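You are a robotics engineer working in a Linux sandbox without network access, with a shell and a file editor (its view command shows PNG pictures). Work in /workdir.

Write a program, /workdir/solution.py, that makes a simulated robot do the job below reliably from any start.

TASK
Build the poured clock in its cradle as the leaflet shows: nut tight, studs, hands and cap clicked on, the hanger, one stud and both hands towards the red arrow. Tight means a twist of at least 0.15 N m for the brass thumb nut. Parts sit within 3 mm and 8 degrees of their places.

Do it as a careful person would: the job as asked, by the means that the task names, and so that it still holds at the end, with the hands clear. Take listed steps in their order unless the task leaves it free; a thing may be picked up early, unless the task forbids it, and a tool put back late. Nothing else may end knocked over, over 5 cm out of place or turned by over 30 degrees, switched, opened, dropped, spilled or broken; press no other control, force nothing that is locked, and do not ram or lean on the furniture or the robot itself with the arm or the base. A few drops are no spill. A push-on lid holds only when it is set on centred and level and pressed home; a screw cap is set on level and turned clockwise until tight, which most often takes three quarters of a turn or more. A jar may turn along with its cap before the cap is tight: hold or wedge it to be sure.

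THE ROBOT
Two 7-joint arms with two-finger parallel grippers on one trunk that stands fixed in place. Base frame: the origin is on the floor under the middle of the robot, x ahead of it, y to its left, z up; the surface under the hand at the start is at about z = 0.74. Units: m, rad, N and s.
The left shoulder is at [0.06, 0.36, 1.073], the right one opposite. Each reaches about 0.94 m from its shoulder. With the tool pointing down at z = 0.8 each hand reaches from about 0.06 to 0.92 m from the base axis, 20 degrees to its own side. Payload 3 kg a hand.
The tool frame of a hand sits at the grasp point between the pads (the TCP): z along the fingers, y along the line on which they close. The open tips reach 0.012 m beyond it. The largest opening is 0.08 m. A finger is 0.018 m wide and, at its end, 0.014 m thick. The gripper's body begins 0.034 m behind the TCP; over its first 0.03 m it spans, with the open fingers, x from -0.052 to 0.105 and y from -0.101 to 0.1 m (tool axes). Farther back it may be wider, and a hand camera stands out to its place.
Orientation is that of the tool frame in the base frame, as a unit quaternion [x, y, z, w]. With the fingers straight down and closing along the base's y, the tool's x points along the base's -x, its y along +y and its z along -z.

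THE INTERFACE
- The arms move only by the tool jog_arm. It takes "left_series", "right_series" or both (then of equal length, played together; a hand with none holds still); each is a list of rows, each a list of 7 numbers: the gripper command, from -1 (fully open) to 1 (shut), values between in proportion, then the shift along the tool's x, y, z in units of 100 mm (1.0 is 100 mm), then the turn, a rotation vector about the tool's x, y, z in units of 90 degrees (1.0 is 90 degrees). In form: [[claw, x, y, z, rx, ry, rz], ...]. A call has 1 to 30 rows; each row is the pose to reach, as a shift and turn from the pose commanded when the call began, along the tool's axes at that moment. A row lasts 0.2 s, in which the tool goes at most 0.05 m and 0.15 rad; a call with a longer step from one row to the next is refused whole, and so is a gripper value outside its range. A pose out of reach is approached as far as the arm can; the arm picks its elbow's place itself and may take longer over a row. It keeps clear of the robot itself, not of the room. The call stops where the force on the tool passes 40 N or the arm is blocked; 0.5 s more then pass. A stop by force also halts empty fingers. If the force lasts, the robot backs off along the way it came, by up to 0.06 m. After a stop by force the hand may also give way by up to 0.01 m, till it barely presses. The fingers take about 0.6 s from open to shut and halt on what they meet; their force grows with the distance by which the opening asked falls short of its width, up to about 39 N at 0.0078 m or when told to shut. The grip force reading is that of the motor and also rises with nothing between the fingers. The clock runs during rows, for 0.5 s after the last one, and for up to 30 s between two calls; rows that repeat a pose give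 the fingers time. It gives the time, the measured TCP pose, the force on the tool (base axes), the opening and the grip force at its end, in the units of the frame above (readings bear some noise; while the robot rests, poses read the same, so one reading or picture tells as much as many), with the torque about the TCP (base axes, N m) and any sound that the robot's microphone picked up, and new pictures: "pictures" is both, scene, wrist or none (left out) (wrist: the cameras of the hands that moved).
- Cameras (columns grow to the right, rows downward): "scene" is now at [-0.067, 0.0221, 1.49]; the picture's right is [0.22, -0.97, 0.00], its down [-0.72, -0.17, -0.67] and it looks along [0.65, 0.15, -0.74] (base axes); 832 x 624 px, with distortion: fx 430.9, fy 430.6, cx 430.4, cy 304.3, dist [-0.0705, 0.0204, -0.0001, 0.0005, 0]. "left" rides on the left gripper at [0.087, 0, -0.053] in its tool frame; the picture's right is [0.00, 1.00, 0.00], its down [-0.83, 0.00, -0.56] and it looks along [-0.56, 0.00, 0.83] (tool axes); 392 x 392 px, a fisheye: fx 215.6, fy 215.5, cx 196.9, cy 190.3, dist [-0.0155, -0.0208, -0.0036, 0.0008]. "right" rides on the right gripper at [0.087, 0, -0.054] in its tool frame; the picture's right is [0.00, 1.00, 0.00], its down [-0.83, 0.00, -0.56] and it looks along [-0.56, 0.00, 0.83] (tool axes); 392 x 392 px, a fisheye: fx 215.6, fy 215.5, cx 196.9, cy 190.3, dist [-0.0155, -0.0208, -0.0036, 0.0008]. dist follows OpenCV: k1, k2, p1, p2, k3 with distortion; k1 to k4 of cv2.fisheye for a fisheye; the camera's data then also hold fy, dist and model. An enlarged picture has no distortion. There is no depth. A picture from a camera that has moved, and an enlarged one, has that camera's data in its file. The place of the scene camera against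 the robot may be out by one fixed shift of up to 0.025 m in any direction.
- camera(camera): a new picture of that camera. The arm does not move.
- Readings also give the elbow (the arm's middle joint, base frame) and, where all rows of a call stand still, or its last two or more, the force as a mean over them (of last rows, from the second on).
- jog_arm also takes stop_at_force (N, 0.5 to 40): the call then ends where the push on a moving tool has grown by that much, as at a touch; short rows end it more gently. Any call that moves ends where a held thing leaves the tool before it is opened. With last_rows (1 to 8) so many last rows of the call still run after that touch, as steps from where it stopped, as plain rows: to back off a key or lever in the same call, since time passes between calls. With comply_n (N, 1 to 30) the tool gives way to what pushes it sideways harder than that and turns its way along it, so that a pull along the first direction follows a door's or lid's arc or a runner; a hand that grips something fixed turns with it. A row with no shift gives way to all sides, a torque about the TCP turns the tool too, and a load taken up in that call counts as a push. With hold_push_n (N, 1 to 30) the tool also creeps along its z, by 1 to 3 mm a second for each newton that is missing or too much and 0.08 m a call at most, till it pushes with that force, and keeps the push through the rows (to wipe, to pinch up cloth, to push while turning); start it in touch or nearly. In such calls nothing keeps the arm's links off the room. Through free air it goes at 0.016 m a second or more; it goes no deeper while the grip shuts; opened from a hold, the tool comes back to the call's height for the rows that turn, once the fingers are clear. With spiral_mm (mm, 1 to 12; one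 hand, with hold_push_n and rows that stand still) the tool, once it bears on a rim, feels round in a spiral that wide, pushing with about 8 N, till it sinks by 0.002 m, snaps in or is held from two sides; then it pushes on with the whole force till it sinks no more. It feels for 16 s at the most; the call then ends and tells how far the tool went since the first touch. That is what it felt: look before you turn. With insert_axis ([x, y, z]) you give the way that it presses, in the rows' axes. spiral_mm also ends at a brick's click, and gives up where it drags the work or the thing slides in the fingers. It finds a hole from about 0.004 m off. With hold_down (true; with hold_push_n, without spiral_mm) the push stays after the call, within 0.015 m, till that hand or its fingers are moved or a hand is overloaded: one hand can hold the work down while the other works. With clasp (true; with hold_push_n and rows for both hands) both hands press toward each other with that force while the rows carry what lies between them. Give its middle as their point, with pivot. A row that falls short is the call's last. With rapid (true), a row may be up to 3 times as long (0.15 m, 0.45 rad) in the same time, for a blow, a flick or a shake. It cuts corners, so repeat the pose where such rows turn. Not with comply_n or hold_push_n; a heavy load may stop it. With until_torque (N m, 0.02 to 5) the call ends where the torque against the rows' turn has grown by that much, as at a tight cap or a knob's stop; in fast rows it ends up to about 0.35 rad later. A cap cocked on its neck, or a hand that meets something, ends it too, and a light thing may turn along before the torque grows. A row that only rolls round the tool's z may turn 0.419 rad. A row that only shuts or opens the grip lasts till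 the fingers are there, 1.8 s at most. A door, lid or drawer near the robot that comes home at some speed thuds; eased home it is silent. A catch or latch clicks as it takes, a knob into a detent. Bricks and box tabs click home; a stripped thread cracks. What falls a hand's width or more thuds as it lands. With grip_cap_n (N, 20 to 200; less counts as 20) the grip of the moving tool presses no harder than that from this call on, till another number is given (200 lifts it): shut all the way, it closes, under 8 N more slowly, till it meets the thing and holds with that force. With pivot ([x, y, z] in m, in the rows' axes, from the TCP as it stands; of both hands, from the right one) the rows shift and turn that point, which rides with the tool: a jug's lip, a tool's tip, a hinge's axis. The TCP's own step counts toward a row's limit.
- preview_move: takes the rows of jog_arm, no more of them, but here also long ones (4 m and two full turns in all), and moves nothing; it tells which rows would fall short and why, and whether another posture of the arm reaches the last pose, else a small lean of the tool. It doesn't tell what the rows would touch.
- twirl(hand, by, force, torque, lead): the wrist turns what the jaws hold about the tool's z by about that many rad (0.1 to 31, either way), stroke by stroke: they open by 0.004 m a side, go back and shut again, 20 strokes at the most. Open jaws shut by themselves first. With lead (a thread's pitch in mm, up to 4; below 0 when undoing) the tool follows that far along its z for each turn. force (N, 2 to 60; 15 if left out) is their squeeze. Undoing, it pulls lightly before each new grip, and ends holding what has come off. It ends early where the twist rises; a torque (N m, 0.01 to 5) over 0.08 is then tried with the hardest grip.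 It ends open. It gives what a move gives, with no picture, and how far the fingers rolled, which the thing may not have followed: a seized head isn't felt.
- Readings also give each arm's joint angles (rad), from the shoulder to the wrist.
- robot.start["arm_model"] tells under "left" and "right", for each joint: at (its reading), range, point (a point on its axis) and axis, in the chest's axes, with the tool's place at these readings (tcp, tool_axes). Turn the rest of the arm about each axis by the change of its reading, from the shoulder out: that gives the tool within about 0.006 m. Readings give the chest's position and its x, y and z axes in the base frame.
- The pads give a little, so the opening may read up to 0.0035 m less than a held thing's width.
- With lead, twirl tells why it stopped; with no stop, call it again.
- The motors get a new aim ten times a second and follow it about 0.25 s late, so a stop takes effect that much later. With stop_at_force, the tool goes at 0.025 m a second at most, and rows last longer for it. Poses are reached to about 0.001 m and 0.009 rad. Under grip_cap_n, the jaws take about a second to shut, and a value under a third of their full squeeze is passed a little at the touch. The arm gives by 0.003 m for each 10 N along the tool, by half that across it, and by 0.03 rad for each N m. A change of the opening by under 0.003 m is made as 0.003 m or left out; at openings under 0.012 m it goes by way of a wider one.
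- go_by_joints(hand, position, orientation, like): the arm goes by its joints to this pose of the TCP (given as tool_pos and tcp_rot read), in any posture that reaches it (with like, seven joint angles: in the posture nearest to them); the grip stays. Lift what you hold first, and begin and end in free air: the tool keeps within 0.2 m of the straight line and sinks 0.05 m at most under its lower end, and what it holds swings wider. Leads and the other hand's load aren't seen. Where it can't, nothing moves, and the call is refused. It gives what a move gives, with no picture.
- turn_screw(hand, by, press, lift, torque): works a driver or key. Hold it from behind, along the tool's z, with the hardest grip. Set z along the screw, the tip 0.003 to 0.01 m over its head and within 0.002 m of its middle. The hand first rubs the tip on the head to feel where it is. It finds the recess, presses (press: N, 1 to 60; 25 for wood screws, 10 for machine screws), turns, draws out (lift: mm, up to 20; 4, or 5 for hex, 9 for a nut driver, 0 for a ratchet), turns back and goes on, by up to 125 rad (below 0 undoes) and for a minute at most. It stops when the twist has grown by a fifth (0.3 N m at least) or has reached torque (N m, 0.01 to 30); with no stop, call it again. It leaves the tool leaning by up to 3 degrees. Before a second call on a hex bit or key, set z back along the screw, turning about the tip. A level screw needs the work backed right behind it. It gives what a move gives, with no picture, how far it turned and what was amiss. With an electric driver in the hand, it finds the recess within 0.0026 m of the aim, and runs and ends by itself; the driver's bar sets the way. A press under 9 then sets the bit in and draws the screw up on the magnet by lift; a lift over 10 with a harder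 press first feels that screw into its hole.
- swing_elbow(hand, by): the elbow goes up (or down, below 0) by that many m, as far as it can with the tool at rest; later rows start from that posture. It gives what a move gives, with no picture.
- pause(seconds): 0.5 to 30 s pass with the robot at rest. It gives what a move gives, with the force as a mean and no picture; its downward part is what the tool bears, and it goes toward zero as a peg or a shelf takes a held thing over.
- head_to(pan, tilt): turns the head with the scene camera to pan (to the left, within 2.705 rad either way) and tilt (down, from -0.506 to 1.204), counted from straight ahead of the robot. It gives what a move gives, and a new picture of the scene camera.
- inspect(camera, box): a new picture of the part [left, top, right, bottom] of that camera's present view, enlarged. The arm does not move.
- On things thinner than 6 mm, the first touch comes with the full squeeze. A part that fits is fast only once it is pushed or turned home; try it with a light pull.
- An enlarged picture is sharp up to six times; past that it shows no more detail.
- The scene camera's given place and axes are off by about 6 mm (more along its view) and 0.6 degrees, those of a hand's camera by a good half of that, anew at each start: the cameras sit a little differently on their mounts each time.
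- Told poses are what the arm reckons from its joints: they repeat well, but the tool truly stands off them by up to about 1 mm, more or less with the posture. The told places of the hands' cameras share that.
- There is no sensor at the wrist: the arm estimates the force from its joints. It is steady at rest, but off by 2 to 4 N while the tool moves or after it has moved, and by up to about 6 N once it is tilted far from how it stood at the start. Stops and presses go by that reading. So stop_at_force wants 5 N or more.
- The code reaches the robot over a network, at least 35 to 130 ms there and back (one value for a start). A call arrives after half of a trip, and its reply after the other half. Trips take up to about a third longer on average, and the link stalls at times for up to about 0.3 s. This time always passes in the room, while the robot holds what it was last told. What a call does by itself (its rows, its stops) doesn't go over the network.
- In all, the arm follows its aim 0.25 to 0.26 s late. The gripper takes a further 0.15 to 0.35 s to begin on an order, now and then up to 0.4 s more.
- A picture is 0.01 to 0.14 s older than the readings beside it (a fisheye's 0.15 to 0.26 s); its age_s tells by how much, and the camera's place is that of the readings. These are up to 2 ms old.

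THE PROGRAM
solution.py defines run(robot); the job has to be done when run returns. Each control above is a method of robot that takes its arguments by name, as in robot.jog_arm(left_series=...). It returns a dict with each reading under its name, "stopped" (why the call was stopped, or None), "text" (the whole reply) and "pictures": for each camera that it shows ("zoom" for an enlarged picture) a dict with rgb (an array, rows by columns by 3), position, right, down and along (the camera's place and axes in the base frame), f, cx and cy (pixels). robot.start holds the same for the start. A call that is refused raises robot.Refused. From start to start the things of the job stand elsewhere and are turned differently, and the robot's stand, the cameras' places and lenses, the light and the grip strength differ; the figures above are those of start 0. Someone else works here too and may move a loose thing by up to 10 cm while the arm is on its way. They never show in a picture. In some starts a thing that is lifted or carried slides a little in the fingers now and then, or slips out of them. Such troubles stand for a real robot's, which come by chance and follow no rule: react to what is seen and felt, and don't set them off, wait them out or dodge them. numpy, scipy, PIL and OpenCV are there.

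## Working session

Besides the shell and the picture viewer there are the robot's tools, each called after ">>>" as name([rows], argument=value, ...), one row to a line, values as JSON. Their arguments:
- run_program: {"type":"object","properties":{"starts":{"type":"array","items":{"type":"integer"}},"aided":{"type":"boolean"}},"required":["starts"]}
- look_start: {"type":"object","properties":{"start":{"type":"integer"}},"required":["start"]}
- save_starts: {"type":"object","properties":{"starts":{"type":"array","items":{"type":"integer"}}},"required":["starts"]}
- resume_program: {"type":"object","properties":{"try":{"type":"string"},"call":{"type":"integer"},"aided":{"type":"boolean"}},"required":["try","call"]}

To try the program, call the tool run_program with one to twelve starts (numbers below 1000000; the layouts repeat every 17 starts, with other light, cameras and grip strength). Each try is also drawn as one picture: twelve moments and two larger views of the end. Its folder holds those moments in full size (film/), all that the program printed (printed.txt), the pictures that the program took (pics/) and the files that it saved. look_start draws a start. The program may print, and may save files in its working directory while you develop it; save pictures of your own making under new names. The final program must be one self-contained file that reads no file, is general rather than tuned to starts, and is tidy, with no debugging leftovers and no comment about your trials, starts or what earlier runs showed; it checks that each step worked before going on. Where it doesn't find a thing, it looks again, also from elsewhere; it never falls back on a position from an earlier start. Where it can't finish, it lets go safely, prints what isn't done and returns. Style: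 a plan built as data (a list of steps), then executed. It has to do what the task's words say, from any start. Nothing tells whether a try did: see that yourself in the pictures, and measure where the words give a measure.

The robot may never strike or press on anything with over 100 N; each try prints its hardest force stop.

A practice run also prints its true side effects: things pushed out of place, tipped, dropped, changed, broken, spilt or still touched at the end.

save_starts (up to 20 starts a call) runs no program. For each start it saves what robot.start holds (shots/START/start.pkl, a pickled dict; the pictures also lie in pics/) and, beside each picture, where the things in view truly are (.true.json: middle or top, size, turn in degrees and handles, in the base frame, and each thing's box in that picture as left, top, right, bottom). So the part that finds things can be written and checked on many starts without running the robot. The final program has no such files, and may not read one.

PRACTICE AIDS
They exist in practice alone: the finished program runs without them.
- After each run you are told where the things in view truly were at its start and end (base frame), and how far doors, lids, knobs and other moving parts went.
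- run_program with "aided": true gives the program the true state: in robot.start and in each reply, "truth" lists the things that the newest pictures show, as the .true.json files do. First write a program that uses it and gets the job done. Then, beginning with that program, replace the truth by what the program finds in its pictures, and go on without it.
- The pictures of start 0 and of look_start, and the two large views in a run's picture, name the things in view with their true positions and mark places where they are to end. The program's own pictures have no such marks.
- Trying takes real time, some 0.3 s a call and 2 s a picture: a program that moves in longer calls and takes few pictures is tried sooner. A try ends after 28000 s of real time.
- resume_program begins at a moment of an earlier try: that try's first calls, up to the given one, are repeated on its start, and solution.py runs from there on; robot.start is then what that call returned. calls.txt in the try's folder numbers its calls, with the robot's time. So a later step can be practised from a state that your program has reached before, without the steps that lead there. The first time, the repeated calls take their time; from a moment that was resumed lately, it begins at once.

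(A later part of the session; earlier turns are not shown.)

View /workdir/runs/081_start317/film.png

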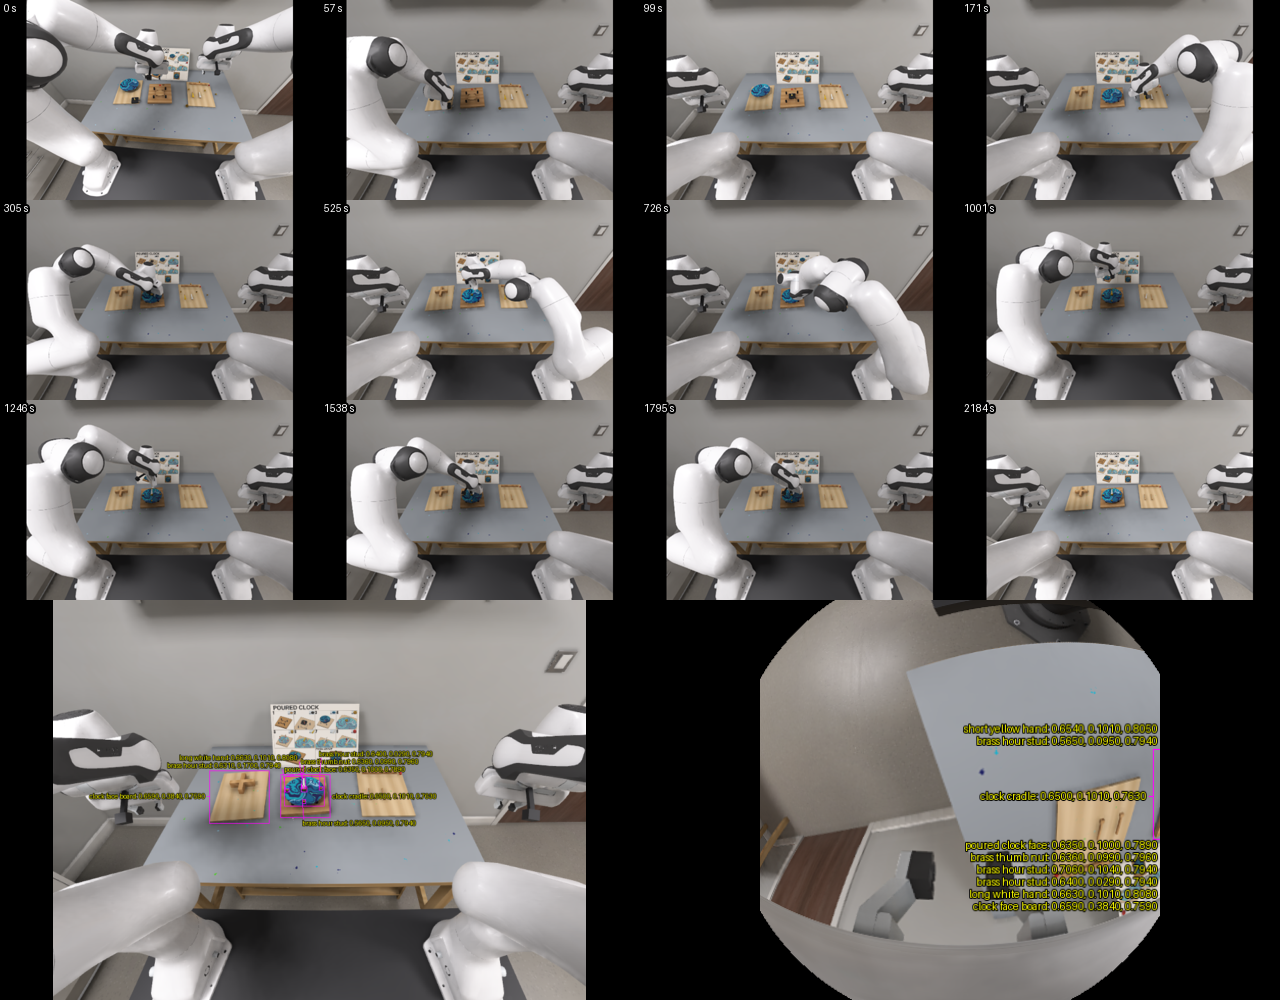

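View /workdir/runs/081_start316/film.png

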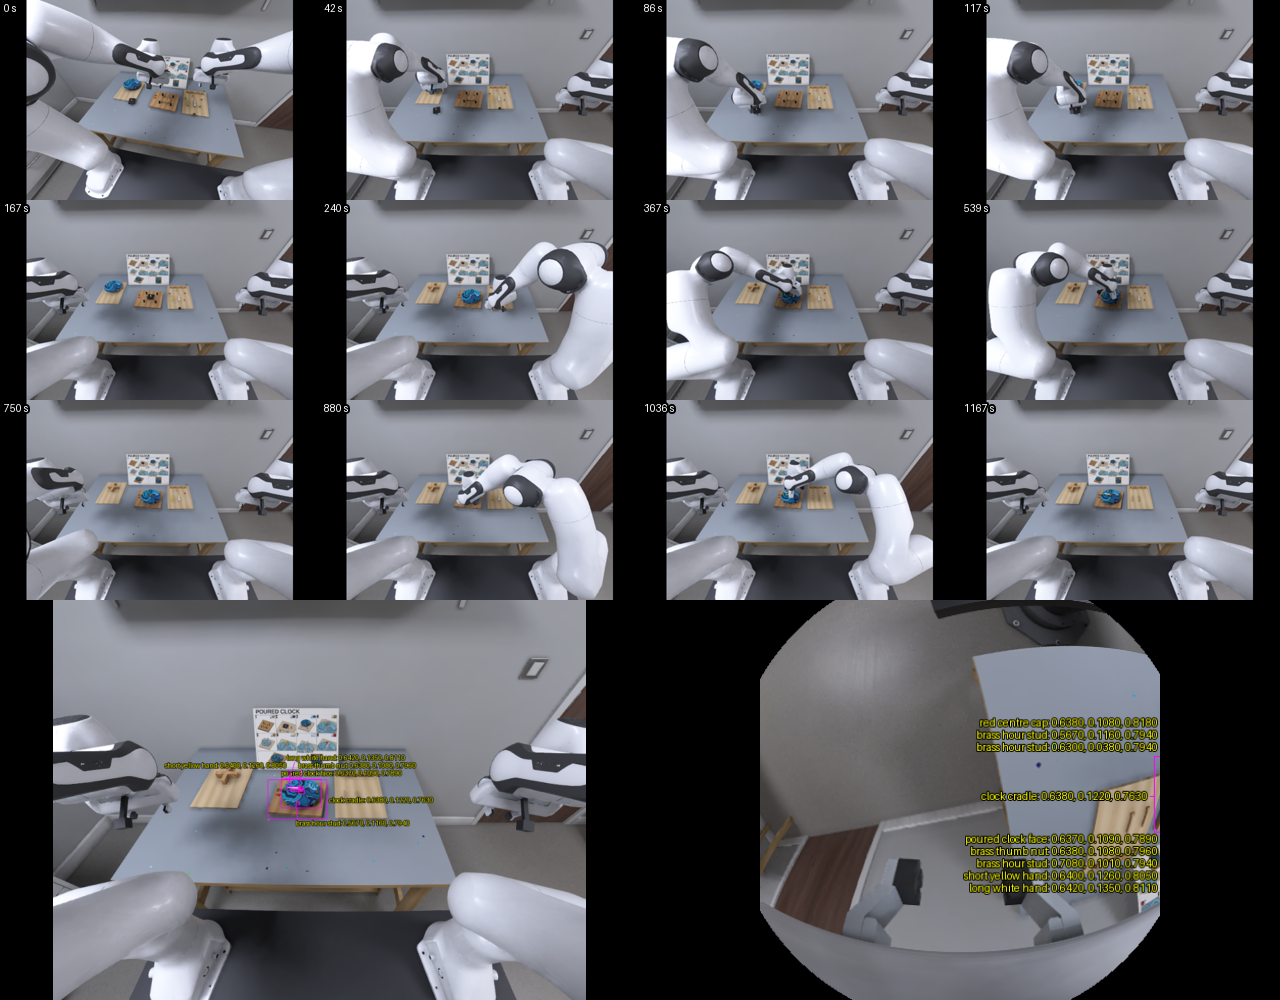

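```bash
cd /workdir; cat src/a_base.py src/b_vision.py src/c_parts.py
```

```text
"""Builds the poured clock in its cradle, in the order of the leaflet.

The head camera finds the things roughly, the hand cameras measure them, and a small planner picks
the arm and the grasp for each part. Lengths are in m; the sizes of the parts are written in mm.
"""
import re
from collections import namedtuple
from contextlib import suppress
from itertools import accumulate, chain, islice, product

import cv2
import numpy as np
from scipy.linalg import block_diag
from scipy.optimize import least_squares
from scipy.spatial.transform import Rotation

MM = 0.001
DEG = np.pi / 180
UP = np.array([0.0, 0.0, 1.0])
DOWN = np.diag([-1.0, 1.0, -1.0])  # a tool that points down, its camera towards the robot
TABLE = 0.74  # about; each thing's height is measured
norm = np.linalg.norm


class Trouble(Exception):
    """A step did not go as it should and has to be tried again."""


TROUBLES = (Trouble, ValueError, cv2.error)  # the other two come of fitting to a picture that shows nothing of use


# ---------------------------------------------------------------- geometry

def turn(x=0.0, y=0.0, z=0.0):
    """The matrix of a rotation vector."""
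    return cv2.Rodrigues(np.array([x, y, z], float))[0]


def rotvec(rot):
    return Rotation.from_matrix(rot).as_rotvec()


def level(angle):
    """The level unit vector at this angle."""
    return np.array([np.cos(angle), np.sin(angle), 0.0])


def bearing(vector):
    return np.arctan2(vector[1], vector[0])


def wrap(angle, period=2 * np.pi):
    return (angle + period / 2) % period - period / 2


def off_ray(eye, through, point):
    """How far a point lies off the ray from the eye through another one."""
    return norm(np.cross(through - eye, point - eye)) / norm(through - eye)


def main_axis(points):
    """The level direction in which points spread the most, towards their thinner end."""
    spread = (points - points.mean(0)) * [1, 1, 0]
    axis = np.linalg.svd(spread, full_matrices=False)[2][0]
    return axis if np.sum((spread @ axis) ** 3) > 0 else -axis


def attitude(heading, lean=0.0):
    """A tool whose camera looks along the heading and whose fingers lean that way."""
    return turn(z=heading) @ turn(y=-lean) @ DOWN


class Pose:
    """A place and an orientation. Calling it maps points from its frame to the outer one."""

    def __init__(self, at=(0, 0, 0), rot=np.eye(3)):
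        self.at, self.rot = np.array(at, float), np.array(rot, float)

    def __call__(self, points):
        return np.asarray(points) @ self.rot.T + self.at

    def __matmul__(self, other):
        return Pose(self(other.at), self.rot @ other.rot)

    def __add__(self, shift):
        return Pose(self.at + shift, self.rot)

    @property
    def inverse(self):
        return Pose(-self.at @ self.rot, self.rot.T)

    @property
    def yaw(self):
        return bearing(self.rot[:, 0])

    @property
    def tilt(self):
        return np.arccos(np.clip(self.rot[2, 2], -1, 1))


def flat(at, yaw=0.0):
    return Pose(at, turn(z=yaw))


def drum(radius, *heights, at=(0, 0), count=40):
    """Rings round an upright axis, from sizes in mm."""
    return MM * np.array([radius * level(angle) + [*at, height] for height in heights
                          for angle in np.arange(count) * 2 * np.pi / count])


def block(xs, ys, zs):
    """All points of a grid, from sizes in mm."""
    return MM * np.array(list(product(xs, ys, zs)), float)


def padded(points, margin):
    """The points with a margin (mm) round each."""
    return (points[:, None] + block(*[[-0.8 * margin, 0.8 * margin]] * 3)).reshape(-1, 3)


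# ---------------------------------------------------------------- measuring in pictures

CUES = {  # each is high on one kind of surface
    "brass": lambda r, g, b: np.maximum(1 - b / np.maximum(r, g), -0.1),
    "shiny brass": lambda r, g, b: np.maximum(CUES["brass"](r, g, b), (b - 195) / 80),  # it may mirror a lamp
    "yellow": lambda r, g, b: np.maximum(np.minimum(r, g) - b, 0) / 200,
    "red": lambda r, g, b: 1 - g / r,
    "white": lambda r, g, b: np.log(np.minimum(r, b)),
    "dark": lambda r, g, b: -0.5 * np.log(r + g + b),
    "blue": lambda r, g, b: np.minimum((b - r) / (b + r), 0.3),
    "hole": lambda r, g, b: -0.2 * np.log(np.maximum(b - 0.7 * r, 0) + 8),
}
Outline = namedtuple("Outline", "points normals cues")
Estimate = namedtuple("Estimate", "pose cov support")  # support: the share of the outline seen on edges


class View:
    """An enlarged picture and its camera."""

    def __init__(self, picture):
        self.camera = Pose(picture["position"], np.array([picture["right"], picture["down"], picture["along"]]).T)
        self.focal, self.middle = picture["f"], np.array([picture["cx"], picture["cy"]])
        self.rgb = cv2.GaussianBlur(picture["rgb"].astype(np.float32), (0, 0), 0.8) + 2
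        self.maps = {}

    def project(self, points):
        local = (points - self.camera.at) @ self.camera.rot
        return self.middle + self.focal * local[..., :2] / np.maximum(local[..., 2:], MM)

    def sample(self, points):
        """The colours at a grid of points, NaN where they are out of sight."""
        pixels = self.project(points).astype(np.float32)
        return cv2.remap(self.rgb, pixels, None, cv2.INTER_LINEAR, borderValue=(np.nan,) * 3)

    def pixel_size(self, point):
        return self.camera.inverse(point)[2] / self.focal

    def slopes(self, outline, pose):
        """How far each point of an outline moves outward (pixels) with the shifts and turns of the pose."""
        moves = (self.project(outline.points + 1e-5 * np.eye(3)[:, None]) - self.project(outline.points)) / 1e-5
        shifts = (moves * outline.normals).sum(2).T
        return np.hstack([shifts, np.cross(outline.points - pose.at, shifts)])

    def rim(self, solid):
        """The corners of a convex solid that make its silhouette, in order and closed."""
        order = cv2.convexHull(self.project(solid).astype(np.float32), returnPoints=False)[:, 0]
        return solid[np.r_[order, order[0]]]

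    def blank(self, solids):
        """Rules out what these convex solids hide."""
        for solid in solids:
            cv2.fillConvexPoly(self.rgb, self.project(self.rim(solid)).round().astype(np.int32), (np.nan,) * 3)
        self.maps = {}

    def outline(self, shape, pose, spacing=4):
        """Points along the edges of a shape: convex solids (or bare edges) with their cues, front ones last."""
        rims = [self.rim(pose(solid)) if len(solid) > 2 else pose(solid) for _, solid in shape]
        corners = [self.project(rim) for rim in rims]
        sides = [np.diff(ring, axis=0) for ring in corners]
        outward = [side[:, ::-1] * [1, -1] / (norm(side, axis=1, keepdims=True) + 1e-9) for side in sides]
        found = []
        for index, (cue, _) in enumerate(shape):
            way = np.r_[0, np.cumsum(norm(sides[index], axis=1))]
            marks = np.arange(spacing / 2, min(way[-1], 4000) if cue else 0, spacing)
            points = np.array([np.interp(marks, way, column) for column in rims[index].T]).T
            seen = np.ones(len(marks), bool)
            for other, (other_cue, solid) in enumerate(shape):
                if len(solid) > 2 and (other > index or other < index and other_cue == cue):
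                    beyond = self.project(points) @ outward[other].T - (corners[other][1:] * outward[other]).sum(1)
                    seen &= beyond.max(1) > 1.5
            normals = outward[index][np.searchsorted(way, marks[seen]) - 1]
            found.append((points[seen], normals, np.full(len(normals), cue or "")))
        return Outline(*(np.concatenate(column) for column in zip(*found)))

    def is_dazzled(self, shape, pose):
        """Tells whether a mirrored lamp whites out what is round a thing."""
        outline = self.outline(shape, pose)
        pixels = np.float32([self.project(outline.points) + outline.normals * 2 * MM / self.pixel_size(pose.at)])
        shades = cv2.remap(self.rgb.min(2), pixels, None, cv2.INTER_NEAREST, borderValue=np.nan)
        return (shades > 215).sum() > 0.5 * np.isfinite(shades).sum()

    def contrast(self, outline, pixels, gap):
        """The cue inside less the cue outside, at a row of pixels for each point. NaN where hidden."""
        values = np.zeros(pixels.shape[:2])
        for cue in set(outline.cues):
            if cue not in self.maps:
                self.maps[cue] = CUES[cue](*cv2.split(self.rgb))
            own = outline.cues == cue
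            for sign in (1, -1):
                spots = (pixels[own] - sign * gap * outline.normals[own, None]).astype(np.float32)
                values[own] += sign * cv2.remap(self.maps[cue], spots, None, cv2.INTER_LINEAR, borderValue=np.nan)
        return np.where(outline.cues[:, None] == "white", abs(values), values)  # shaded white may be the darker side

    def edges(self, outline, reach):
        """For each point of an outline, how far out the best edge lies (pixels) and how clear it is."""
        offsets = np.arange(-reach - 1, reach + 2)
        pixels = self.project(outline.points)[:, None] + offsets[:, None] * outline.normals[:, None]
        profile = self.contrast(outline, pixels, 1.5)
        visible = np.isfinite(profile[:, reach - 1:reach + 4]).all(1)
        profile = np.nan_to_num(profile)
        best = (profile * (1 - 0.6 * (offsets / (reach + 1)) ** 2))[:, 1:-1].argmax(1) + 1
        before, peak, after = (profile[np.arange(len(best)), best + step] for step in (-1, 0, 1))
        fraction = np.clip(0.5 * (after - before) / np.maximum(2 * peak - before - after, 1e-6), -1, 1)
        return offsets[best] + fraction, np.clip((peak - 0.02) / 0.06, 0, 1) * visible, visible


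def guess(pose, shifts, turns):
    """An estimate that may be off by about these shifts (mm) and turns (degrees) along x, y and z."""
    return Estimate(pose, np.diag(np.r_[np.ones(3) * shifts * MM, np.ones(3) * turns * DEG] ** 2), 0.0)


def widened(estimate, shifts):
    return estimate._replace(cov=estimate.cov + guess(None, shifts, 0).cov)


def nudged(pose, change):
    return Pose(pose.at + change[:3], turn(*change[3:]) @ pose.rot)


def search(view, shape, estimate):
    """Tries a grid of likely poses. Returns the one with the most contrast and the grid's step in pixels."""
    pose, root = estimate.pose, np.linalg.cholesky(estimate.cov)
    outline = view.outline(shape, pose, 6)
    if len(outline.points) < 6:
        raise Trouble("a thing is out of sight")
    _, sigmas, axes = np.linalg.svd(view.slopes(outline, pose) @ root, full_matrices=False)
    sigmas *= np.sqrt(2 / len(outline.points))
    step = 2
    while np.prod(2 * np.round(2.8 * sigmas / step) + 1) > 5000:
        step *= 1.1
    counts = np.round(2.8 * sigmas / step)
    grid = np.array(list(product(*(np.arange(-count, count + 1) for count in counts)))) * step / (sigmas + 1e-9)
    changes = grid @ axes @ root.T
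    points = outline.points[:, None] + changes[:, :3] + np.cross(changes[:, 3:], outline.points[:, None] - pose.at)
    scores = np.clip(np.nan_to_num(view.contrast(outline, view.project(points), step)), -0.3, 0.3).sum(0)
    return nudged(pose, changes[(scores * (1 - 0.012 * (grid ** 2).sum(1))).argmax()]), step


def observe(view, shape, estimate, blur=1.5):
    """Improves an estimate by pulling the outline of the shape onto the edges in a view.

    Blur makes a thing look larger or smaller all round, by about this many pixels. That swell is fitted too.
    """
    prior = estimate.cov + guess(None, 0.3, 0.05).cov
    pose, step = search(view, shape, estimate._replace(cov=prior))
    stiffness, swell = block_diag(np.linalg.inv(prior), blur ** -2), 0.0
    for reach in np.geomspace(max(2.5 * step, 1.5 * MM / view.pixel_size(pose.at)), 4, 7).round().astype(int):
        outline = view.outline(shape, pose)
        offsets, clear, visible = view.edges(outline, reach)
        slopes = np.c_[view.slopes(outline, pose), np.ones(len(offsets))]
        weights = clear / (1 + ((offsets - swell) / (0.4 * reach)) ** 2) ** 2 * 25 / (visible.sum() + 25)
        cov = np.linalg.inv(stiffness + slopes.T @ (weights[:, None] * slopes))
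        back = np.r_[estimate.pose.at - pose.at, rotvec(estimate.pose.rot @ pose.rot.T), 0]
        *change, swell = cov @ (slopes.T @ (weights * offsets) + stiffness @ back)
        pose = nudged(pose, change)
    return Estimate(pose, cov[:6, :6], (clear / (1 + ((offsets - swell) / 1.5) ** 4)).sum() / (visible.sum() + 5))


def likeliest(views, shape, guesses):
    """Follows each guess through all views and returns the estimate that explains them best."""
    results = []
    for first in guesses:
        steps = list(accumulate(views, lambda estimate, view: observe(view, shape, estimate), initial=first))[1:]
        moved = steps[-1].pose.at - first.pose.at
        support = np.mean([step.support for step in steps])
        results.append((support - 0.005 * moved[2] ** 2 / first.cov[2, 2], steps[-1]._replace(support=support)))
    return max(results, key=lambda result: result[0])[1]


# ---------------------------------------------------------------- the parts

# A part's frame has its origin in the middle of the underside (for a stud: of its head), z along the shaft
# and x towards the hanger, the arrow or the tip. The cradle's origin is on the table, under the nest.

def pointer(cue, length):
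    """The shape of a clock hand."""
    sections = [*np.linspace((4, 4.7), (length - 8, 3.5), 12), (length, 0)]
    return [(cue, np.vstack([block([x], [-half, half], [0.8, 3]) for x, half in sections])), (cue, drum(8.2, 0, 4))]


def facing_sides():
    """The edges of both finger pads, fully open, as their own camera sees them (tool frame)."""
    edges = MM * np.array([[(9.3, 41.5, 9.35), (9.3, 46.5, 9.35)], [(9.7, 48.75, 8.3), (9.7, 48.9, -4.2)],
                           [(8.5, 48, -5.7), (-6.5, 47.85, -5.7)], [(-7.6, 46, -5.63), (-7.6, 42, -5.63)]])
    return [("dark", (edge * [1, side, 1])[::side]) for edge in edges for side in (1, -1)]


def placed(shape, pose):
    return [(cue, pose(solid)) for cue, solid in shape]


def points_of(shape):
    return np.vstack([solid for _, solid in shape])


PADS = facing_sides()
CASE = np.vstack([block([-27.7, 27.7], [-26.5, 26.5], [1, 14.6]), block([-26.5, 26.5], [-27.7, 27.7], [1, 14.6]),
                  block([-26.5, 26.5], [-26.5, 26.5], [0, 15.7])])
HANGER = block([28, 46], [-8, 8], [0, 2])
SHAFT = [("brass", drum(4.6, 16, 30)), (None, drum(2.5, 31, 38)), ("brass", drum(1.5, 38, 47))]
BASE = [("brass", block([-101.2, 131.2], [-101.2, 101.2], [0, 18])),
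        ("red", np.vstack([block([99.5], [-12.5, 12.5], [18]), block([128], [0], [18])]))]
POSTS = [("dark", drum(6.7, 21, 45.6, at=corner)) for corner in product((-50, 50), repeat=2)]
NEST = [block([-33, 33], [-33, 33], [30])] + [block([17 * x, 33 * x], [17 * y, 33 * y], [37])
                                              for x, y in product((-1, 1), repeat=2)]
STUD = [("shiny brass", np.vstack([drum(2.45, 0, -4), drum(1.5, -5.4)])),
        ("shiny brass", np.vstack([drum(6.42, 0, 8), drum(5.7, 8.7)]))]
NUT = [("shiny brass", drum(11.2, 0, 9.1)), ("dark", drum(4.3, 9.1))]
CAP = [("red", np.vstack([drum(6.46, 0.1, 8.1), drum(5.8, 8.75)]))]
PERCH = [block([-5.5, 5.5], [-5.5, 5.5], [0]), block([0, 62], [-2, 2], [0.8])]  # the stand under each clock hand
HOLE_CIRCLE = 71.3


def tipped(tilt, ways=(0,), yaws=(0,)):
    """Turns by a tilt towards each of the ways, of a thing with each of the yaws (all in degrees)."""
    return [Pose(rot=turn(z=way * DEG) @ turn(y=tilt * DEG) @ turn(z=yaw * DEG)) for way, yaw in product(ways, yaws)]


def aslant(*tilts):
    """How a round part may lean on something."""
    return [(tipped(tilt, range(0, 360, 45)), (10, 10, 0.1)) for tilt in tilts]


def tumbled(length):
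    """How a dropped clock hand may lie: propped up or on edge, and with its ends mistaken from afar."""
    lies = [Pose(rot=turn(y=pitch * DEG) @ turn(x=roll * DEG))
            for pitch, roll in ((0, 0), (-20, 0), (20, 0), (38, 0), (0, 35), (0, -35), (6, 65), (6, -65), (6, 90))]
    return [([end @ lie for end in (Pose(), flat(((length - 16) * MM, 0, 0), np.pi)) for lie in lies], (10, 6, 6))]


# The ways in which a thing may rest: turns about its middle, and by how many degrees it may differ from them.
UPRIGHT = [(tipped(0), (0.5, 0.5, 0.1))]
LYING, ON_PIN_AND_RIM = ([(tipped(tilt, range(0, 360, 30)), (0.5, 0.5, 10))] for tilt in (90, 48))
LEANING = [(tipped(26, range(0, 360, 60)), (6, 6, 0.1))]
SQUARE = [(tipped(0, range(0, 90, 15)), 6)]
PROPPED = [(tipped(26, range(0, 360, 45), range(0, 90, 30)), 9)]
TOPPLED = [([pose + 16 * MM * UP for pose in tipped(tilt, range(0, 360, 30))], 9) for tilt in (48, 90)]
POINTING = [(tipped(0), (2, 2, 5)), (tipped(20), 5)]


class Part:
    """A kind of thing. The fingers take it by a body of this width and height, keeping off its lowest part.

    It stands a foot above the ground, and can be taken alike from so many sides (0: it is round).
    It is looked for in its odd rests only if none of the usual ones fits well. Juts are solids beyond its shape.
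    """

    def __init__(self, shape, rests, width, height, foot=0, sides=0, keep_off=-np.inf, middle=0, odd_rests=(), juts=()):
        self.shape, self.rests, self.odd_rests, self.sides = shape, rests, odd_rests, sides
        self.bulk = np.vstack([points_of(shape), *juts])
        self.rolls = any(pose.tilt > 80 * DEG for poses, _ in rests for pose in poses)
        self.width, self.height, self.foot, self.keep_off = MM * np.array([width, height, foot, keep_off])
        self.middle = MM * np.array(middle or (0, 0, height / 2))
        self.size = norm(points_of(shape), axis=1).max()


PARTS = {
    "cradle": Part(BASE + POSTS, [(tipped(0), (0.1, 0.1, 3))], 200, 18, sides=1, middle=(109, 0, 18)),
    "movement": Part([("dark", CASE)] + SHAFT, SQUARE, 56, 16, sides=4, keep_off=3.5, odd_rests=PROPPED + TOPPLED,
                     juts=[HANGER]),
    "face": Part([("blue", drum(85, 0, 6, count=90))], [(tipped(0), (1.5, 1.5, 0.1))], 170, 6),
    "nut": Part(NUT, UPRIGHT + LEANING, 22.5, 9, keep_off=2, odd_rests=LYING + aslant(55)),
    "stud": Part(STUD, UPRIGHT + LYING + ON_PIN_AND_RIM, 13, 8.7, foot=5.4, odd_rests=aslant(22, 120, 150)),
    "yellow hand": Part(pointer("yellow", 44), POINTING, 16, 4, foot=8, sides=2, keep_off=-1, odd_rests=tumbled(44)),
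    "white hand": Part(pointer("white", 62.3), POINTING, 16, 4, foot=8, sides=2, keep_off=-1, odd_rests=tumbled(62)),
    "cap": Part(CAP, UPRIGHT + LYING, 13, 8.75, odd_rests=aslant(28, 58)),
}


def identify(kind, views, rough, doubt):
    """The pose of a thing whose middle is within about this doubt (mm) of where the rough pose has it."""
    part = PARTS[kind]
    middle = Pose(rough(part.middle), rough.rot) if kind != "cradle" else rough @ Pose(part.middle)

    def fitted(rests):
        return likeliest(views, part.shape, [guess(middle @ pose @ Pose(-part.middle), (doubt, doubt, 4), turns)
                                             for poses, turns in rests for pose in poses])

    found = fitted(part.rests)
    if found.support < 0.75 and part.odd_rests:
        found = max(found, fitted(part.odd_rests), key=lambda estimate: estimate.support)
    if kind == "white hand" and min(golden(views, found.pose(block(range(10, 55), [0], [2])), 0.55)) > 0.2:
        return found._replace(support=0.0)  # the yellow one, whose outline is much the same
    overturn = Pose(2 * part.middle, turn(x=np.pi))
    if kind == "movement":
        shaft_up, shaft_down = sorted([found.pose, found.pose @ overturn], key=lambda pose: pose.tilt)
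        pose = shaft_up if max(golden(views, shaft_up(drum(2.5, 19, 23, 27, count=6)), 0.3)) > 0.2 else shaft_down
        quarters = [pose @ flat((0, 0, 0), yaw) for yaw in np.arange(4) * 90 * DEG]
        return found._replace(pose=max(quarters, key=lambda pose: hanger_clarity(views, pose)))
    if kind == "stud" and found.pose.tilt > 165 * DEG:
        found = found._replace(pose=found.pose @ overturn)
    alike_both_ways = kind == "cap" or kind == "stud" and found.pose.tilt < 30 * DEG  # by the outline
    if alike_both_ways and top_roughness(views, found.pose) > 0.05:
        return likeliest(views, part.shape, [guess(found.pose @ overturn, 1.5, 0.5)])
    return found


def golden(views, points, least):
    """For each view, the share of these points that look at least this much like brass or yellow."""
    return [np.mean(CUES["brass"](*cv2.split(view.sample(points[None]))) > least) for view in views]


def hanger_clarity(views, pose):
    """How clearly edges show where the hanger of a movement in this pose would have them."""
    clarity = []
    for view in views:
        outline = view.outline([("dark", HANGER), (None, CASE * [1.08, 1.08, 1])], pose, 3)
        pixels = view.project(outline.points)[:, None] + np.arange(-3, 4)[:, None] * outline.normals[:, None]
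        clarity.extend(np.minimum(np.ptp(np.nan_to_num(view.contrast(outline, pixels, 1)), axis=1), 0.1))
    return np.sum(clarity) / (len(clarity) + 20)


def top_roughness(views, pose):
    """How uneven the top of a stud or cap looks, if it shows. It is plain unless it is the pin's or the hole's side."""
    views = [view for view in views if (eye := pose.inverse(view.camera.at))[2] > 0.4 * norm(eye)]
    points = np.vstack([drum(radius, 9, count=24) for radius in (1, 2, 3, 4)])
    plane = np.c_[points[:, :2], np.ones(len(points))]
    shades = [np.nan_to_num(np.log(view.sample(pose(points)[None])[0].sum(1))) for view in views]
    return min(((shade - plane @ np.linalg.lstsq(plane, shade, rcond=None)[0]).std() for shade in shades), default=0)


def hole_bearing(views, face):
    """The bearing of one of the four stud holes of the face."""
    rings = np.array([face(drum(HOLE_CIRCLE + offset, 6, count=720)) for offset in (-0.8, 0, 0.8)])
    quarters = [CUES["hole"](*cv2.split(view.sample(rings))).mean(0).reshape(4, -1) for view in views]
    profile = np.nanmean(np.concatenate(quarters), axis=0)
    return face.yaw + np.argmax(sum(np.roll(profile, step) for step in range(-3, 4))) * 0.5 * DEG
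```

```bash
cd /workdir; cat src/d_arm.py src/e_survey.py
```

```text
# ---------------------------------------------------------------- the arms

TIP, PALM = 12.3 * MM, -34 * MM  # where the fingers end and begin, along the tool
WIDEST = 0.08
FULL_STRETCH = 0.715  # from the shoulder to the wrist
BODY = np.vstack([  # points on a hand
    block([-16, 0, 16], range(-85, 86, 17), [-34]), block(range(-32, 33, 16), range(-102, 103, 17), [-39]),
    block([-32, 32], [-102, 102], [-65, -90]), block([-54], range(-45, 46, 15), [-46, -90]),
    block([50, 67, 84, 101], range(-36, 37, 18), [-50]), block([101], [-36, 0, 36], [-90]),
    drum(75, -140, -200, -260, count=10)])


def finger_points(width, opening):
    """Points all over the fingers on their way between two openings (tool frame)."""
    return np.vstack([block(np.linspace(-9, 9, 5), side * np.linspace(width / 2 / MM, opening / 2 / MM + thick, 6), [z])
                      for side in (-1, 1) for z, thick in ((TIP / MM, 14), (3, 15), (-6, 17), (-20, 25))])


def finger_solids(opening):
    """What the fingers hide from their camera (tool frame)."""
    return [block([-x, x], side * (opening / 2 / MM + np.array(ys)), zs) for side in (-1, 1)
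            for x, ys, zs in ((10.5, [0.5, 13], [-7, 10.5]), (13, [3, 28], [-45, -4]))]


class Chain:
    """The joints of one arm, to tell which poses it reaches."""

    def __init__(self, model, chest):
        self.rest = np.array(model["at"])
        self.low, self.high = np.array(model["range"]).T
        self.axes = np.array(model["axis"]) @ chest.rot.T
        self.points = chest(model["point"])
        self.tool = chest @ Pose(model["tcp"], np.array(model["tool_axes"]).T)

    def forward(self, joints):
        """The tool's pose at these joint angles, and the Jacobian there."""
        moved, points, axes = Pose(), [], []
        for point, axis, angle in zip(self.points, self.axes, joints - self.rest):
            points.append(moved(point))
            axes.append(moved.rot @ axis)
            rot = turn(*axis * angle)
            moved = moved @ Pose(point - rot @ point, rot)
        tool = moved @ self.tool
        return tool, np.hstack([np.cross(axes, tool.at - points), axes]).T

    def solve(self, pose, joints, rounds):
        """Joint angles for a pose, starting from the given ones, and by how much they miss it."""
        for _ in range(rounds):
            tool, jacobian = self.forward(joints)
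            error = np.r_[pose.at - tool.at, rotvec(pose.rot @ tool.rot.T)]
            inverse = jacobian.T @ np.linalg.inv(jacobian @ jacobian.T + 1e-4 * np.eye(6))
            ease = np.maximum(0, self.low + 0.3 - joints) - np.maximum(0, joints - self.high + 0.3)
            step = inverse @ error + 0.3 * (ease - inverse @ jacobian @ ease)
            joints = np.clip(joints + step * min(1, 0.4 / (abs(step).max() + 1e-9)), self.low, self.high)
        return joints, norm(error[:3]) + 0.1 * norm(error[3:])


class Arm:
    """One arm with its gripper. It keeps track of the commanded pose, from which rows are counted."""

    def __init__(self, rig, side):
        self.rig, self.side = rig, side
        start = rig.robot.start
        self.chain = Chain(start["arm_model"][side], Pose(start["chest position"], np.array(start["chest axes"]).T))
        self.shoulder = self.chain.points[0]
        rest = self.chain.tool
        self.middle_twist = (bearing(-rest.rot[:, 0]) - bearing(rest.at - self.shoulder) + self.chain.axes[6, 2]
                             * ((self.chain.low[6] + self.chain.high[6]) / 2 - self.chain.rest[6]))
        outward = np.sign(self.shoulder[1])
        self.parking = Pose([0.34, outward * 0.5, TABLE + 0.27], attitude(outward * 15 * DEG))
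        self.home = self.posture(self.parking)[0]
        for _ in range(8):  # the elbow is to lean outward a little, which keeps it out of the head's view
            self.home = self.chain.solve(self.parking, np.r_[-0.28, self.home[1:]], 10)[0]
        self.optics = start["pictures"][side]
        self.lens = self.pose.inverse @ View(self.optics).camera
        self.opening, self.load, self.hold = self.reading("grip_width"), None, None
        self.take_measured()

    def reading(self, name):
        return self.rig.readings[f"{self.side}_{name}"]

    @property
    def pose(self):
        return Pose(self.reading("tool_pos"), Rotation.from_quat(self.reading("tcp_rot")).as_matrix())

    @property
    def force(self):
        return np.array(self.reading("ft_force"))

    @property
    def is_parked(self):
        return norm(self.aim.at - self.parking.at) < 0.02

    def grips(self, kind):
        """Tells whether the fingers stand as they do with such a part between them."""
        part = PARTS[kind]
        return abs(self.reading("grip_width") + MM - (part.height if kind == "face" else part.width)) < 2.5 * MM

    def take_measured(self):
        self.aim, self.doubt, self.samples = self.pose, np.inf, 0

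    def polar(self, pose):
        """A pose as distance, azimuth, height, twist and swing about this shoulder."""
        offset = pose.at - self.shoulder
        rot = turn(z=-bearing(offset)) @ pose.rot @ DOWN
        swing = np.cross(UP, rot[:, 2])
        swing *= np.arctan2(norm(swing), rot[2, 2]) / max(norm(swing), 1e-9)
        twist = self.middle_twist + wrap(bearing(turn(*-swing) @ rot[:, 0]) - self.middle_twist)
        return np.array([norm(offset[:2]), bearing(offset), offset[2], twist, *swing[:2]])

    def arc(self, start, end, count, pull_in=0.0):
        """Poses from one to the other that stay within the range of the wrist."""
        first, last = self.polar(start), self.polar(end)
        poses = []
        for share in np.linspace(0, 1, count + 1)[1:]:
            distance, azimuth, height, twist, *swing = first + (last - first) * share
            place = self.shoulder + (distance - pull_in * np.sin(np.pi * share)) * level(azimuth) + height * UP
            poses.append(Pose(place, turn(z=azimuth) @ turn(*swing) @ attitude(twist)))
        return poses

    def stretch(self, pose):
        x, y, z = pose.inverse(self.shoulder)
        return np.hypot(np.hypot(x, y) - 0.088, z + 0.207)

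    def strain(self, pose):
        """How awkward a pose is for this arm: near 0 when easy, infinite when out of reach."""
        stretch, twist = self.stretch(pose), abs(self.polar(pose)[3] - self.middle_twist)
        if stretch > FULL_STRETCH or twist > 158 * DEG:
            return np.inf
        return (max(0, stretch - 0.68) / 0.025) ** 2 + (max(0, twist - 110 * DEG) / (45 * DEG)) ** 2

    def posture(self, pose):
        """The joint angles with which the arm gets to a pose from its first one, and by how much they miss it."""
        joints = self.chain.rest
        for between in self.arc(self.chain.tool, pose, 5):
            joints, _ = self.chain.solve(between, joints, 3)
        return self.chain.solve(pose, joints, 12)

    def reaches(self, pose):
        if np.isinf(self.strain(pose)):
            return False
        joints, miss = self.posture(pose)
        return miss < 2 * MM and min((joints - self.chain.low).min(), (self.chain.high - joints).min()) > 0.12

    def follow(self, poses, openings=None, touching=False, **options):
        """Goes through the poses, a row for each, and returns the last reply."""
        rows = list(zip(poses, openings or [self.opening] * len(poses)))
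        travelled = norm(poses[-1].at - self.aim.at)
        while rows:
            count = 15 if len(rows) > 15 and norm(np.ptp([self.polar(pose)[3] for pose, _ in rows[:30]])) > 2.5 else 30
            batch, rows = rows[:count], rows[count:]
            series = []
            for pose, opening in batch:
                step = self.aim.inverse @ pose
                series.append([float(np.clip(1 - 2 * opening / WIDEST, -1, 1)), *(10 * step.at).tolist(),
                               *(rotvec(step.rot) / (90 * DEG)).tolist()])
            reply = self.rig.call("jog_arm", **{f"{self.side}_series": series}, **options)
            self.aim, self.opening = batch[-1]
            if reply["stopped"]:
                self.take_measured()
                if self.load and "left the tool" in reply["stopped"]:
                    kind, self.load = self.load, None
                    raise Trouble(f"the {kind} has slipped out of the fingers")
                if not touching:
                    raise Trouble(f"the {self.side} arm was stopped: {reply['stopped']}")
                return reply
        if not touching:
            self.settle(travelled)
        return reply

    def settle(self, travelled):
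        """In free air the measured pose scatters about the commanded one, so it corrects the account."""
        measured = self.pose
        miss, twist = measured.at - self.aim.at, rotvec(measured.rot @ self.aim.rot.T)
        if np.isfinite(self.doubt) and (norm(miss) > 6 * MM or norm(twist) > 2 * DEG):
            self.take_measured()
            raise Trouble(f"the {self.side} arm fell short")
        self.samples = min(self.samples + 1, 6)
        self.doubt = min(self.doubt, 1.0) + (0.003 * travelled) ** 2
        gain = self.doubt / (self.doubt + (0.45 * MM) ** 2)
        self.doubt *= 1 - gain
        self.aim = Pose(self.aim.at + gain * miss, turn(*twist / self.samples) @ self.aim.rot)

    def line(self, start, end, step):
        swing = rotvec(end.rot @ start.rot.T)
        count = int(max(norm(end.at - start.at) / step, norm(swing) / min(0.12, 5 * step))) + 1
        return [Pose(start.at + (end.at - start.at) * share, turn(*swing * share) @ start.rot)
                for share in np.linspace(0, 1, count + 1)[1:]]

    def move(self, pose, opening=None, step=0.03, rest=1, **options):
        """Goes straight to a pose and stays there for some rows."""
        self.opening = self.opening if opening is None else opening
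        return self.follow(self.line(self.aim, pose, step) + [pose] * rest, **options)

    def grip(self, opening, **options):
        self.move(self.aim, opening, rest=0, **options)

    def clear(self, pose, terrain):
        """Tells whether the hand and its load stay well above everything in this pose."""
        return terrain.clearance(pose(np.vstack([BODY, finger_points(0, WIDEST), *self.carried()])), 20) > 12 * MM

    def drawn_in(self, pose):
        """The pose, or one nearer to the shoulder if it is too far."""
        while self.stretch(pose) > FULL_STRETCH:
            pose += -2 * MM * level(bearing(pose.at - self.shoulder))
        return pose

    def travel(self, pose, terrain, opening=None):
        """Goes up, over and down to a pose, as low as the things on the way allow."""
        for pull_in, height in product((0, 0.08), TABLE + np.array([0.07, 0.1, 0.13, 0.17, 0.22, 0.28])):
            start, end = (self.drawn_in(stop + max(0, height - stop.at[2]) * UP) for stop in (self.aim, pose))
            distance, azimuth, rise, twist, *swing = abs(self.polar(end) - self.polar(start))
            count = max((np.hypot(distance + np.pi * pull_in, rise) + 0.9 * azimuth) / 0.04,
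                        (azimuth + twist + norm(swing)) / 0.13)
            way = self.arc(start, end, int(count) + 1, pull_in)
            if all(self.clear(between, terrain) for between in [start] + way):
                break
        if opening is not None and abs(opening - self.opening) > MM:
            self.move(start, rest=0)
            self.opening = opening
        self.follow(self.line(self.aim, start, 0.03) + way + self.line(end, pose, 0.03) + [pose] * 3)

    def park(self, terrain, opening=None):
        """Goes out of the way. The elbow stays where steep leans have taken it, so it is set back there."""
        self.travel(self.parking, terrain, opening)
        if abs(self.reading("joint angles") - self.home).max() > 0.35:
            with suppress(Trouble):
                self.rig.call("go_by_joints", hand=self.side, position=self.parking.at.tolist(),
                              orientation=Rotation.from_matrix(self.parking.rot).as_quat().tolist(),
                              like=self.home.tolist())
            self.take_measured()

    def lower(self, pose, slow=8 * MM, force=5):
        """Goes down to a pose, feeling its way at the end, and returns how far above it the tool stopped."""
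        if self.aim.at[2] > pose.at[2] + slow + MM:
            self.move(pose + slow * UP, step=0.01, rest=0)
        self.move(pose, step=1.5 * MM, touching=True, stop_at_force=force)
        return self.pose.at[2] - pose.at[2]

    def rise(self, height, way=UP):
        self.move(Pose([*self.aim.at[:2], self.pose.at[2]], self.aim.rot) + height * way, step=8 * MM, rest=0)

    def look(self, points, margin):
        """An enlarged view of these points and the margin (mm) round them, with the fingers ruled out."""
        view = self.rig.zoom(self.side, self.optics, (self.pose @ self.lens).inverse(padded(points, margin)))
        view.camera = self.pose @ self.lens
        view.blank([self.pose(solid) for solid in finger_solids(self.reading("grip_width"))])
        return view

    def carried(self):
        return [self.hold(solid) for _, solid in PARTS[self.load].shape] if self.load else []

    def calibrate(self):
        """Finds how the camera really sits on the open gripper, from the finger pads in its picture."""
        view = self.rig.zoom(self.side, self.optics, self.lens.inverse(padded(points_of(PADS), 10)))
        view.camera = self.lens
        pads = observe(view, PADS, guess(Pose(), 4, (0.35, 0.01, 0.35)), blur=0.01)
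        if pads.support > 0.6:
            self.lens = pads.pose.inverse @ self.lens


class Rig:
    """The robot with its newest readings."""

    def __init__(self, robot):
        self.robot, self.readings, self.snapped = robot, robot.start, False
        self.arms = [Arm(self, "left"), Arm(self, "right")]

    def call(self, control, **arguments):
        """Uses a control of the robot, and notes the readings and whether a part was heard to snap in or pop out."""
        try:
            reply = getattr(self.robot, control)(**arguments)
        except self.robot.Refused as refusal:
            raise Trouble(f"{control} was refused: {refusal}") from refusal
        if "left_tool_pos" in reply:
            self.readings = reply
        for sound in re.findall("snap|pop", str(reply.get("heard"))):
            self.snapped = sound == "snap"
        return reply

    def zoom(self, camera, optics, points):
        """An enlarged view that takes in these points, given in the camera's own frame."""
        matrix = np.array([[optics["f"], 0, optics["cx"]], [0, optics["fy"], optics["cy"]], [0, 0, 1]])
        project = cv2.fisheye.projectPoints if optics["model"] == "fisheye" else cv2.projectPoints
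        ahead = np.maximum(points, [-np.inf, -np.inf, 0.02])[None]
        pixels = project(ahead, np.zeros(3), np.zeros(3), matrix, np.array(optics["dist"]))[0].reshape(-1, 2)
        size = np.array(optics["rgb"].shape[1::-1])
        half = size * np.clip((np.ptp(pixels, axis=0) / size).max(), 1 / 6, 0.9) / 2
        middle = np.clip((pixels.min(0) + pixels.max(0)) / 2, half, size - half)
        box = np.rint([*middle - half, *middle + half]).astype(int).tolist()
        return View(self.call("inspect", camera=camera, box=box)["pictures"]["zoom"])


# ---------------------------------------------------------------- the bench from afar

BOARD = TABLE + 9 * MM
BENCH = np.dstack([*np.mgrid[310:1050, -660:700] * MM, np.full((740, 1360), BOARD)])  # a map with cells of 1 mm


def cells(points):
    """The rows and columns of the map for these points."""
    index = np.clip(np.rint((points[..., :2] - BENCH[0, 0, :2]) / MM), 0, np.array(BENCH.shape[:2]) - 1).astype(int)
    return index[..., 0], index[..., 1]


def opened(mask, size):
    return cv2.morphologyEx(mask.astype(np.uint8), cv2.MORPH_OPEN, np.ones((size, size), np.uint8)) > 0


def closed(mask, size):
    return ~opened(~mask, size)


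def grown(values, size):
    return cv2.dilate(values * np.float32(1), np.ones((size, size), np.uint8)).astype(values.dtype)


def hull(places):
    """The mask of the convex hull of these cells, given as rows and columns."""
    outline = cv2.convexHull(np.int32(places[:, ::-1]))
    return cv2.fillConvexPoly(np.zeros(BENCH.shape[:2], np.uint8), outline, 1) > 0


def hulls(mask, least):
    """The convex hulls of those patches of a mask that cover at least this many cells."""
    contours, _ = cv2.findContours(mask.astype(np.uint8), cv2.RETR_EXTERNAL, cv2.CHAIN_APPROX_SIMPLE)
    filled = np.zeros(mask.shape, np.uint8)
    for contour in contours:
        if cv2.contourArea(contour) >= least:
            cv2.fillConvexPoly(filled, cv2.convexHull(contour), 1)
    return filled > 0


def spots(mask, radius):
    """The middles of the patches of a mask that are about this large or larger, the fullest first."""
    smooth = cv2.blur(cv2.blur(mask.astype(np.float32), (radius * 3 // 2 | 1,) * 2), (radius * 3 // 2 | 1,) * 2)
    tops = (smooth > 0.55) & (smooth >= grown(smooth, 3 * radius | 1) - 0.02)
    middles = np.rint(cv2.connectedComponentsWithStats(tops.astype(np.uint8))[3][1:]).astype(int)
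    return [BENCH[row, column] for column, row in sorted(middles, key=lambda middle: -smooth[middle[1], middle[0]])]


def share(mask, points):
    return mask[cells(points)].mean()


class Terrain:
    """The height of whatever stands on each cell of the bench."""

    def __init__(self, heights, solids=()):
        self.heights, self.widened = heights.astype(np.float32), {}
        for solid in solids:
            self.heights = np.maximum(self.heights, hull(np.transpose(cells(solid))) * np.float32(solid[:, 2].max()))

    def clearance(self, points, margin):
        """How far the points stay above everything that is within the margin (mm) of them."""
        if margin not in self.widened:
            self.widened[margin] = grown(self.heights, 2 * margin + 1)
        return (points[..., 2] - self.widened[margin][cells(points)]).min(-1)


class Survey:
    """Where things lie, roughly, from views that one camera took from one place."""

    def __init__(self, views):
        self.eye = views[0].camera.at
        rgb = np.fmax.reduce([view.sample(BENCH) for view in views])
        warmth = rgb[..., 0] / rgb[..., 2]
        tint = np.nanpercentile(warmth[::4, ::4], 25)
        grey = abs(warmth / tint - 1) < 0.05
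        glaring = rgb.min(2) > 232
        rgb /= np.median(rgb[grey][::16], axis=0)  # the table's own colour becomes 1
        white = glaring | (rgb.min(2) > 1.15) & (abs(warmth / tint - 1.17) < 0.12)
        leaflet = np.maximum.accumulate(hulls(closed(white, 7) & (BENCH[..., 0] > 0.7), 6000), axis=0)
        self.bench = hull(np.argwhere(hulls(opened(grey, 15), 20000))) & ~leaflet
        r, g, b = cv2.split(np.where(self.bench[..., None], rgb, 1))
        red, gold = g < 0.45 * r, closed((b < 0.5 * g) & (r > 0.85 * g), 5)
        yellow = gold & (g > 0.85) & (b < 0.36 * g)
        brown = opened((b < 0.55 * r) & ~gold & ~red, 7)
        base, neutral = hulls(brown, 12000), abs(b / r - 1) < 0.3
        black, dusky = (hulls(opened(neutral & (np.maximum(r, b) < shade), 15), 1500) for shade in (0.42, 0.52))
        self.blue = hulls(closed(b > 1.2 * r, 5), 12000)
        boards = hulls(opened((b < 0.78 * r) & ~gold & ~red & ~base, 15), 6000)
        self.tops = np.where(hulls(closed(brown | self.blue, 9), 12000), 18, 9 * boards) * MM  # what bears a thing
        on_face = self.blue & ~grown(red, 5) & opened((b < 1.1 * r) | (b < 0.7 * g), 3)
        brass = closed(gold | on_face | (b < 0.65 * g) & (r > 0.85 * g) & (self.tops == 0), 7) & ~black
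        self.ground = TABLE + np.maximum(9 * MM * self.standing(boards, -9 * MM), 1.6 * MM * leaflet.cumsum(0))
        self.ground[self.standing(brown & boards, 10 * MM)] = BOARD + 10 * MM
        self.things = {kind: [] for kind in PARTS}
        for spot in spots(self.blue, 75):
            self.add("face", spot, TABLE + 42 * MM)
        for spot in spots(black, 28) or spots(dusky, 28):
            self.add("movement", spot)
            if share(self.blue, drum(40, 0) + spot):  # it may lean on the face
                self.add("movement", spot, TABLE + 36 * MM)
        for spot in spots(closed(red, 5), 5):
            if self.blue[cells(spot)] or not any(self.add_cradle(board, spot) for board in spots(base, 90)):
                self.add("cap", spot)
        for spot in spots(brass, 6):
            if share(yellow, drum(4, 0) + spot) < 0.5:
                large = share(brass, block(range(-12, 13), range(-12, 13), [0]) + spot) > 0.5
                self.add("nut" if large else "stud", spot)
        self.add_pointers("white hand", white | on_face & (b > 1.1))
        self.add_pointers("yellow hand", brass & grown(yellow, 7))
        if not self.things["yellow hand"]:
            self.add_pointers("yellow hand", brass & grown(yellow, 81))

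    def lifted(self, spot, height):
        """Where a thing is that shows at this spot of the map, if it is at this height."""
        return self.eye + (spot - self.eye) * (self.eye[2] - height) / (self.eye[2] - BOARD)

    def standing(self, mask, rise):
        """The footprint of slabs that show as this mask and reach this far up or down from the map."""
        return mask & mask[cells(self.eye + (BENCH - self.eye) / (1 - rise / (self.eye[2] - BOARD)))]

    def add(self, kind, spot, height=None, yaw=0.0, over=None):
        """Notes a thing whose middle shows at a spot. It is borne by what shows there, or at another spot.

        What shows just beyond the face may be on its rim or behind it, and is noted in both places.
        """
        part, heights = PARTS[kind], [height]
        if height is None:
            above, over = part.foot + part.middle[2], spot if over is None else over
            behind, under = cells(over), cells(self.lifted(over, BOARD + above))
            heights = [] if self.blue[behind] else [above + TABLE + self.tops[under]]
            heights += [above + TABLE + 52 * MM] if self.blue[behind] or self.blue[under] else []
        self.things[kind] += [flat(self.lifted(spot, height), yaw) @ Pose(-part.middle) for height in heights]

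    def add_cradle(self, board, red):
        """Tells whether a red spot is the arrow on the cradle's board, and notes the cradle if so."""
        offset = (self.lifted(red, TABLE + 18 * MM) - self.lifted(board, TABLE + 9 * MM))[:2]
        is_arrow = abs(norm(offset) - 94 * MM) < 14 * MM
        if is_arrow:
            self.add("cradle", red, TABLE + 18 * MM, bearing(offset))
        return is_arrow

    def add_pointers(self, kind, mask):
        """Notes the long, thin patches of a mask as clock hands. They are thickest at the hub."""
        _, labels, sizes, _ = cv2.connectedComponentsWithStats(closed(mask, 5).astype(np.uint8))
        outside = grown(np.pad(~self.bench, 1, constant_values=True), 5)[1:-1, 1:-1]
        for label in set(np.flatnonzero((sizes[:, 4] > 80) & (sizes[:, 4] < 1400))) - set(labels[outside]):
            points = BENCH[labels == label]
            axis = main_axis(points)
            along = (points - points.mean(0)) @ axis
            if 30 * MM < np.ptp(along) < 90 * MM and len(points) * MM ** 2 < 0.4 * np.ptp(along) ** 2:
                self.add(kind, points.mean(0) + (along.min() + 8 * MM) * axis, yaw=bearing(axis), over=points.mean(0))


class Head:
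    """The head camera. Things that a hand has measured teach it where it really is."""

    DOUBT = np.r_[[16 * MM] * 3, [0.6 * DEG] * 3]
    HALVES = [block([270, 1000], sides, [TABLE / MM]) for sides in ((-20, 690), (-640, 70))]

    def __init__(self, rig):
        self.rig, self.lessons = rig, {}
        self.optics = rig.call("head_to", pan=0.0, tilt=0.8)["pictures"]["scene"]
        self.told = self.camera = View(self.optics).camera

    def look(self, points):
        view = self.rig.zoom("scene", self.optics, self.camera.inverse(points))
        view.camera = self.camera
        return view

    def refresh(self):
        self.views = [self.look(half) for half in self.HALVES]
        self.survey = Survey(self.views)

    def learn(self, kind, seen, true):
        """Corrects the camera's place by a thing that was seen in one pose and measured in another."""
        middle, spread = PARTS[kind].middle, 4 * MM if kind == "movement" else 1.5 * MM
        ray = self.camera.inverse(seen(middle))
        self.lessons[kind] = ray / norm(ray) / spread, true(middle)

        def misses(change):
            camera = nudged(self.told, change * self.DOUBT)
            return np.concatenate([change, *(np.cross(ray, camera.inverse(at)) for ray, at in self.lessons.values())])

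        self.camera = nudged(self.told, least_squares(misses, np.zeros(6), loss="soft_l1", f_scale=2).x * self.DOUBT)
        for view in self.views:
            view.camera = self.camera
        self.survey = Survey(self.views)
```

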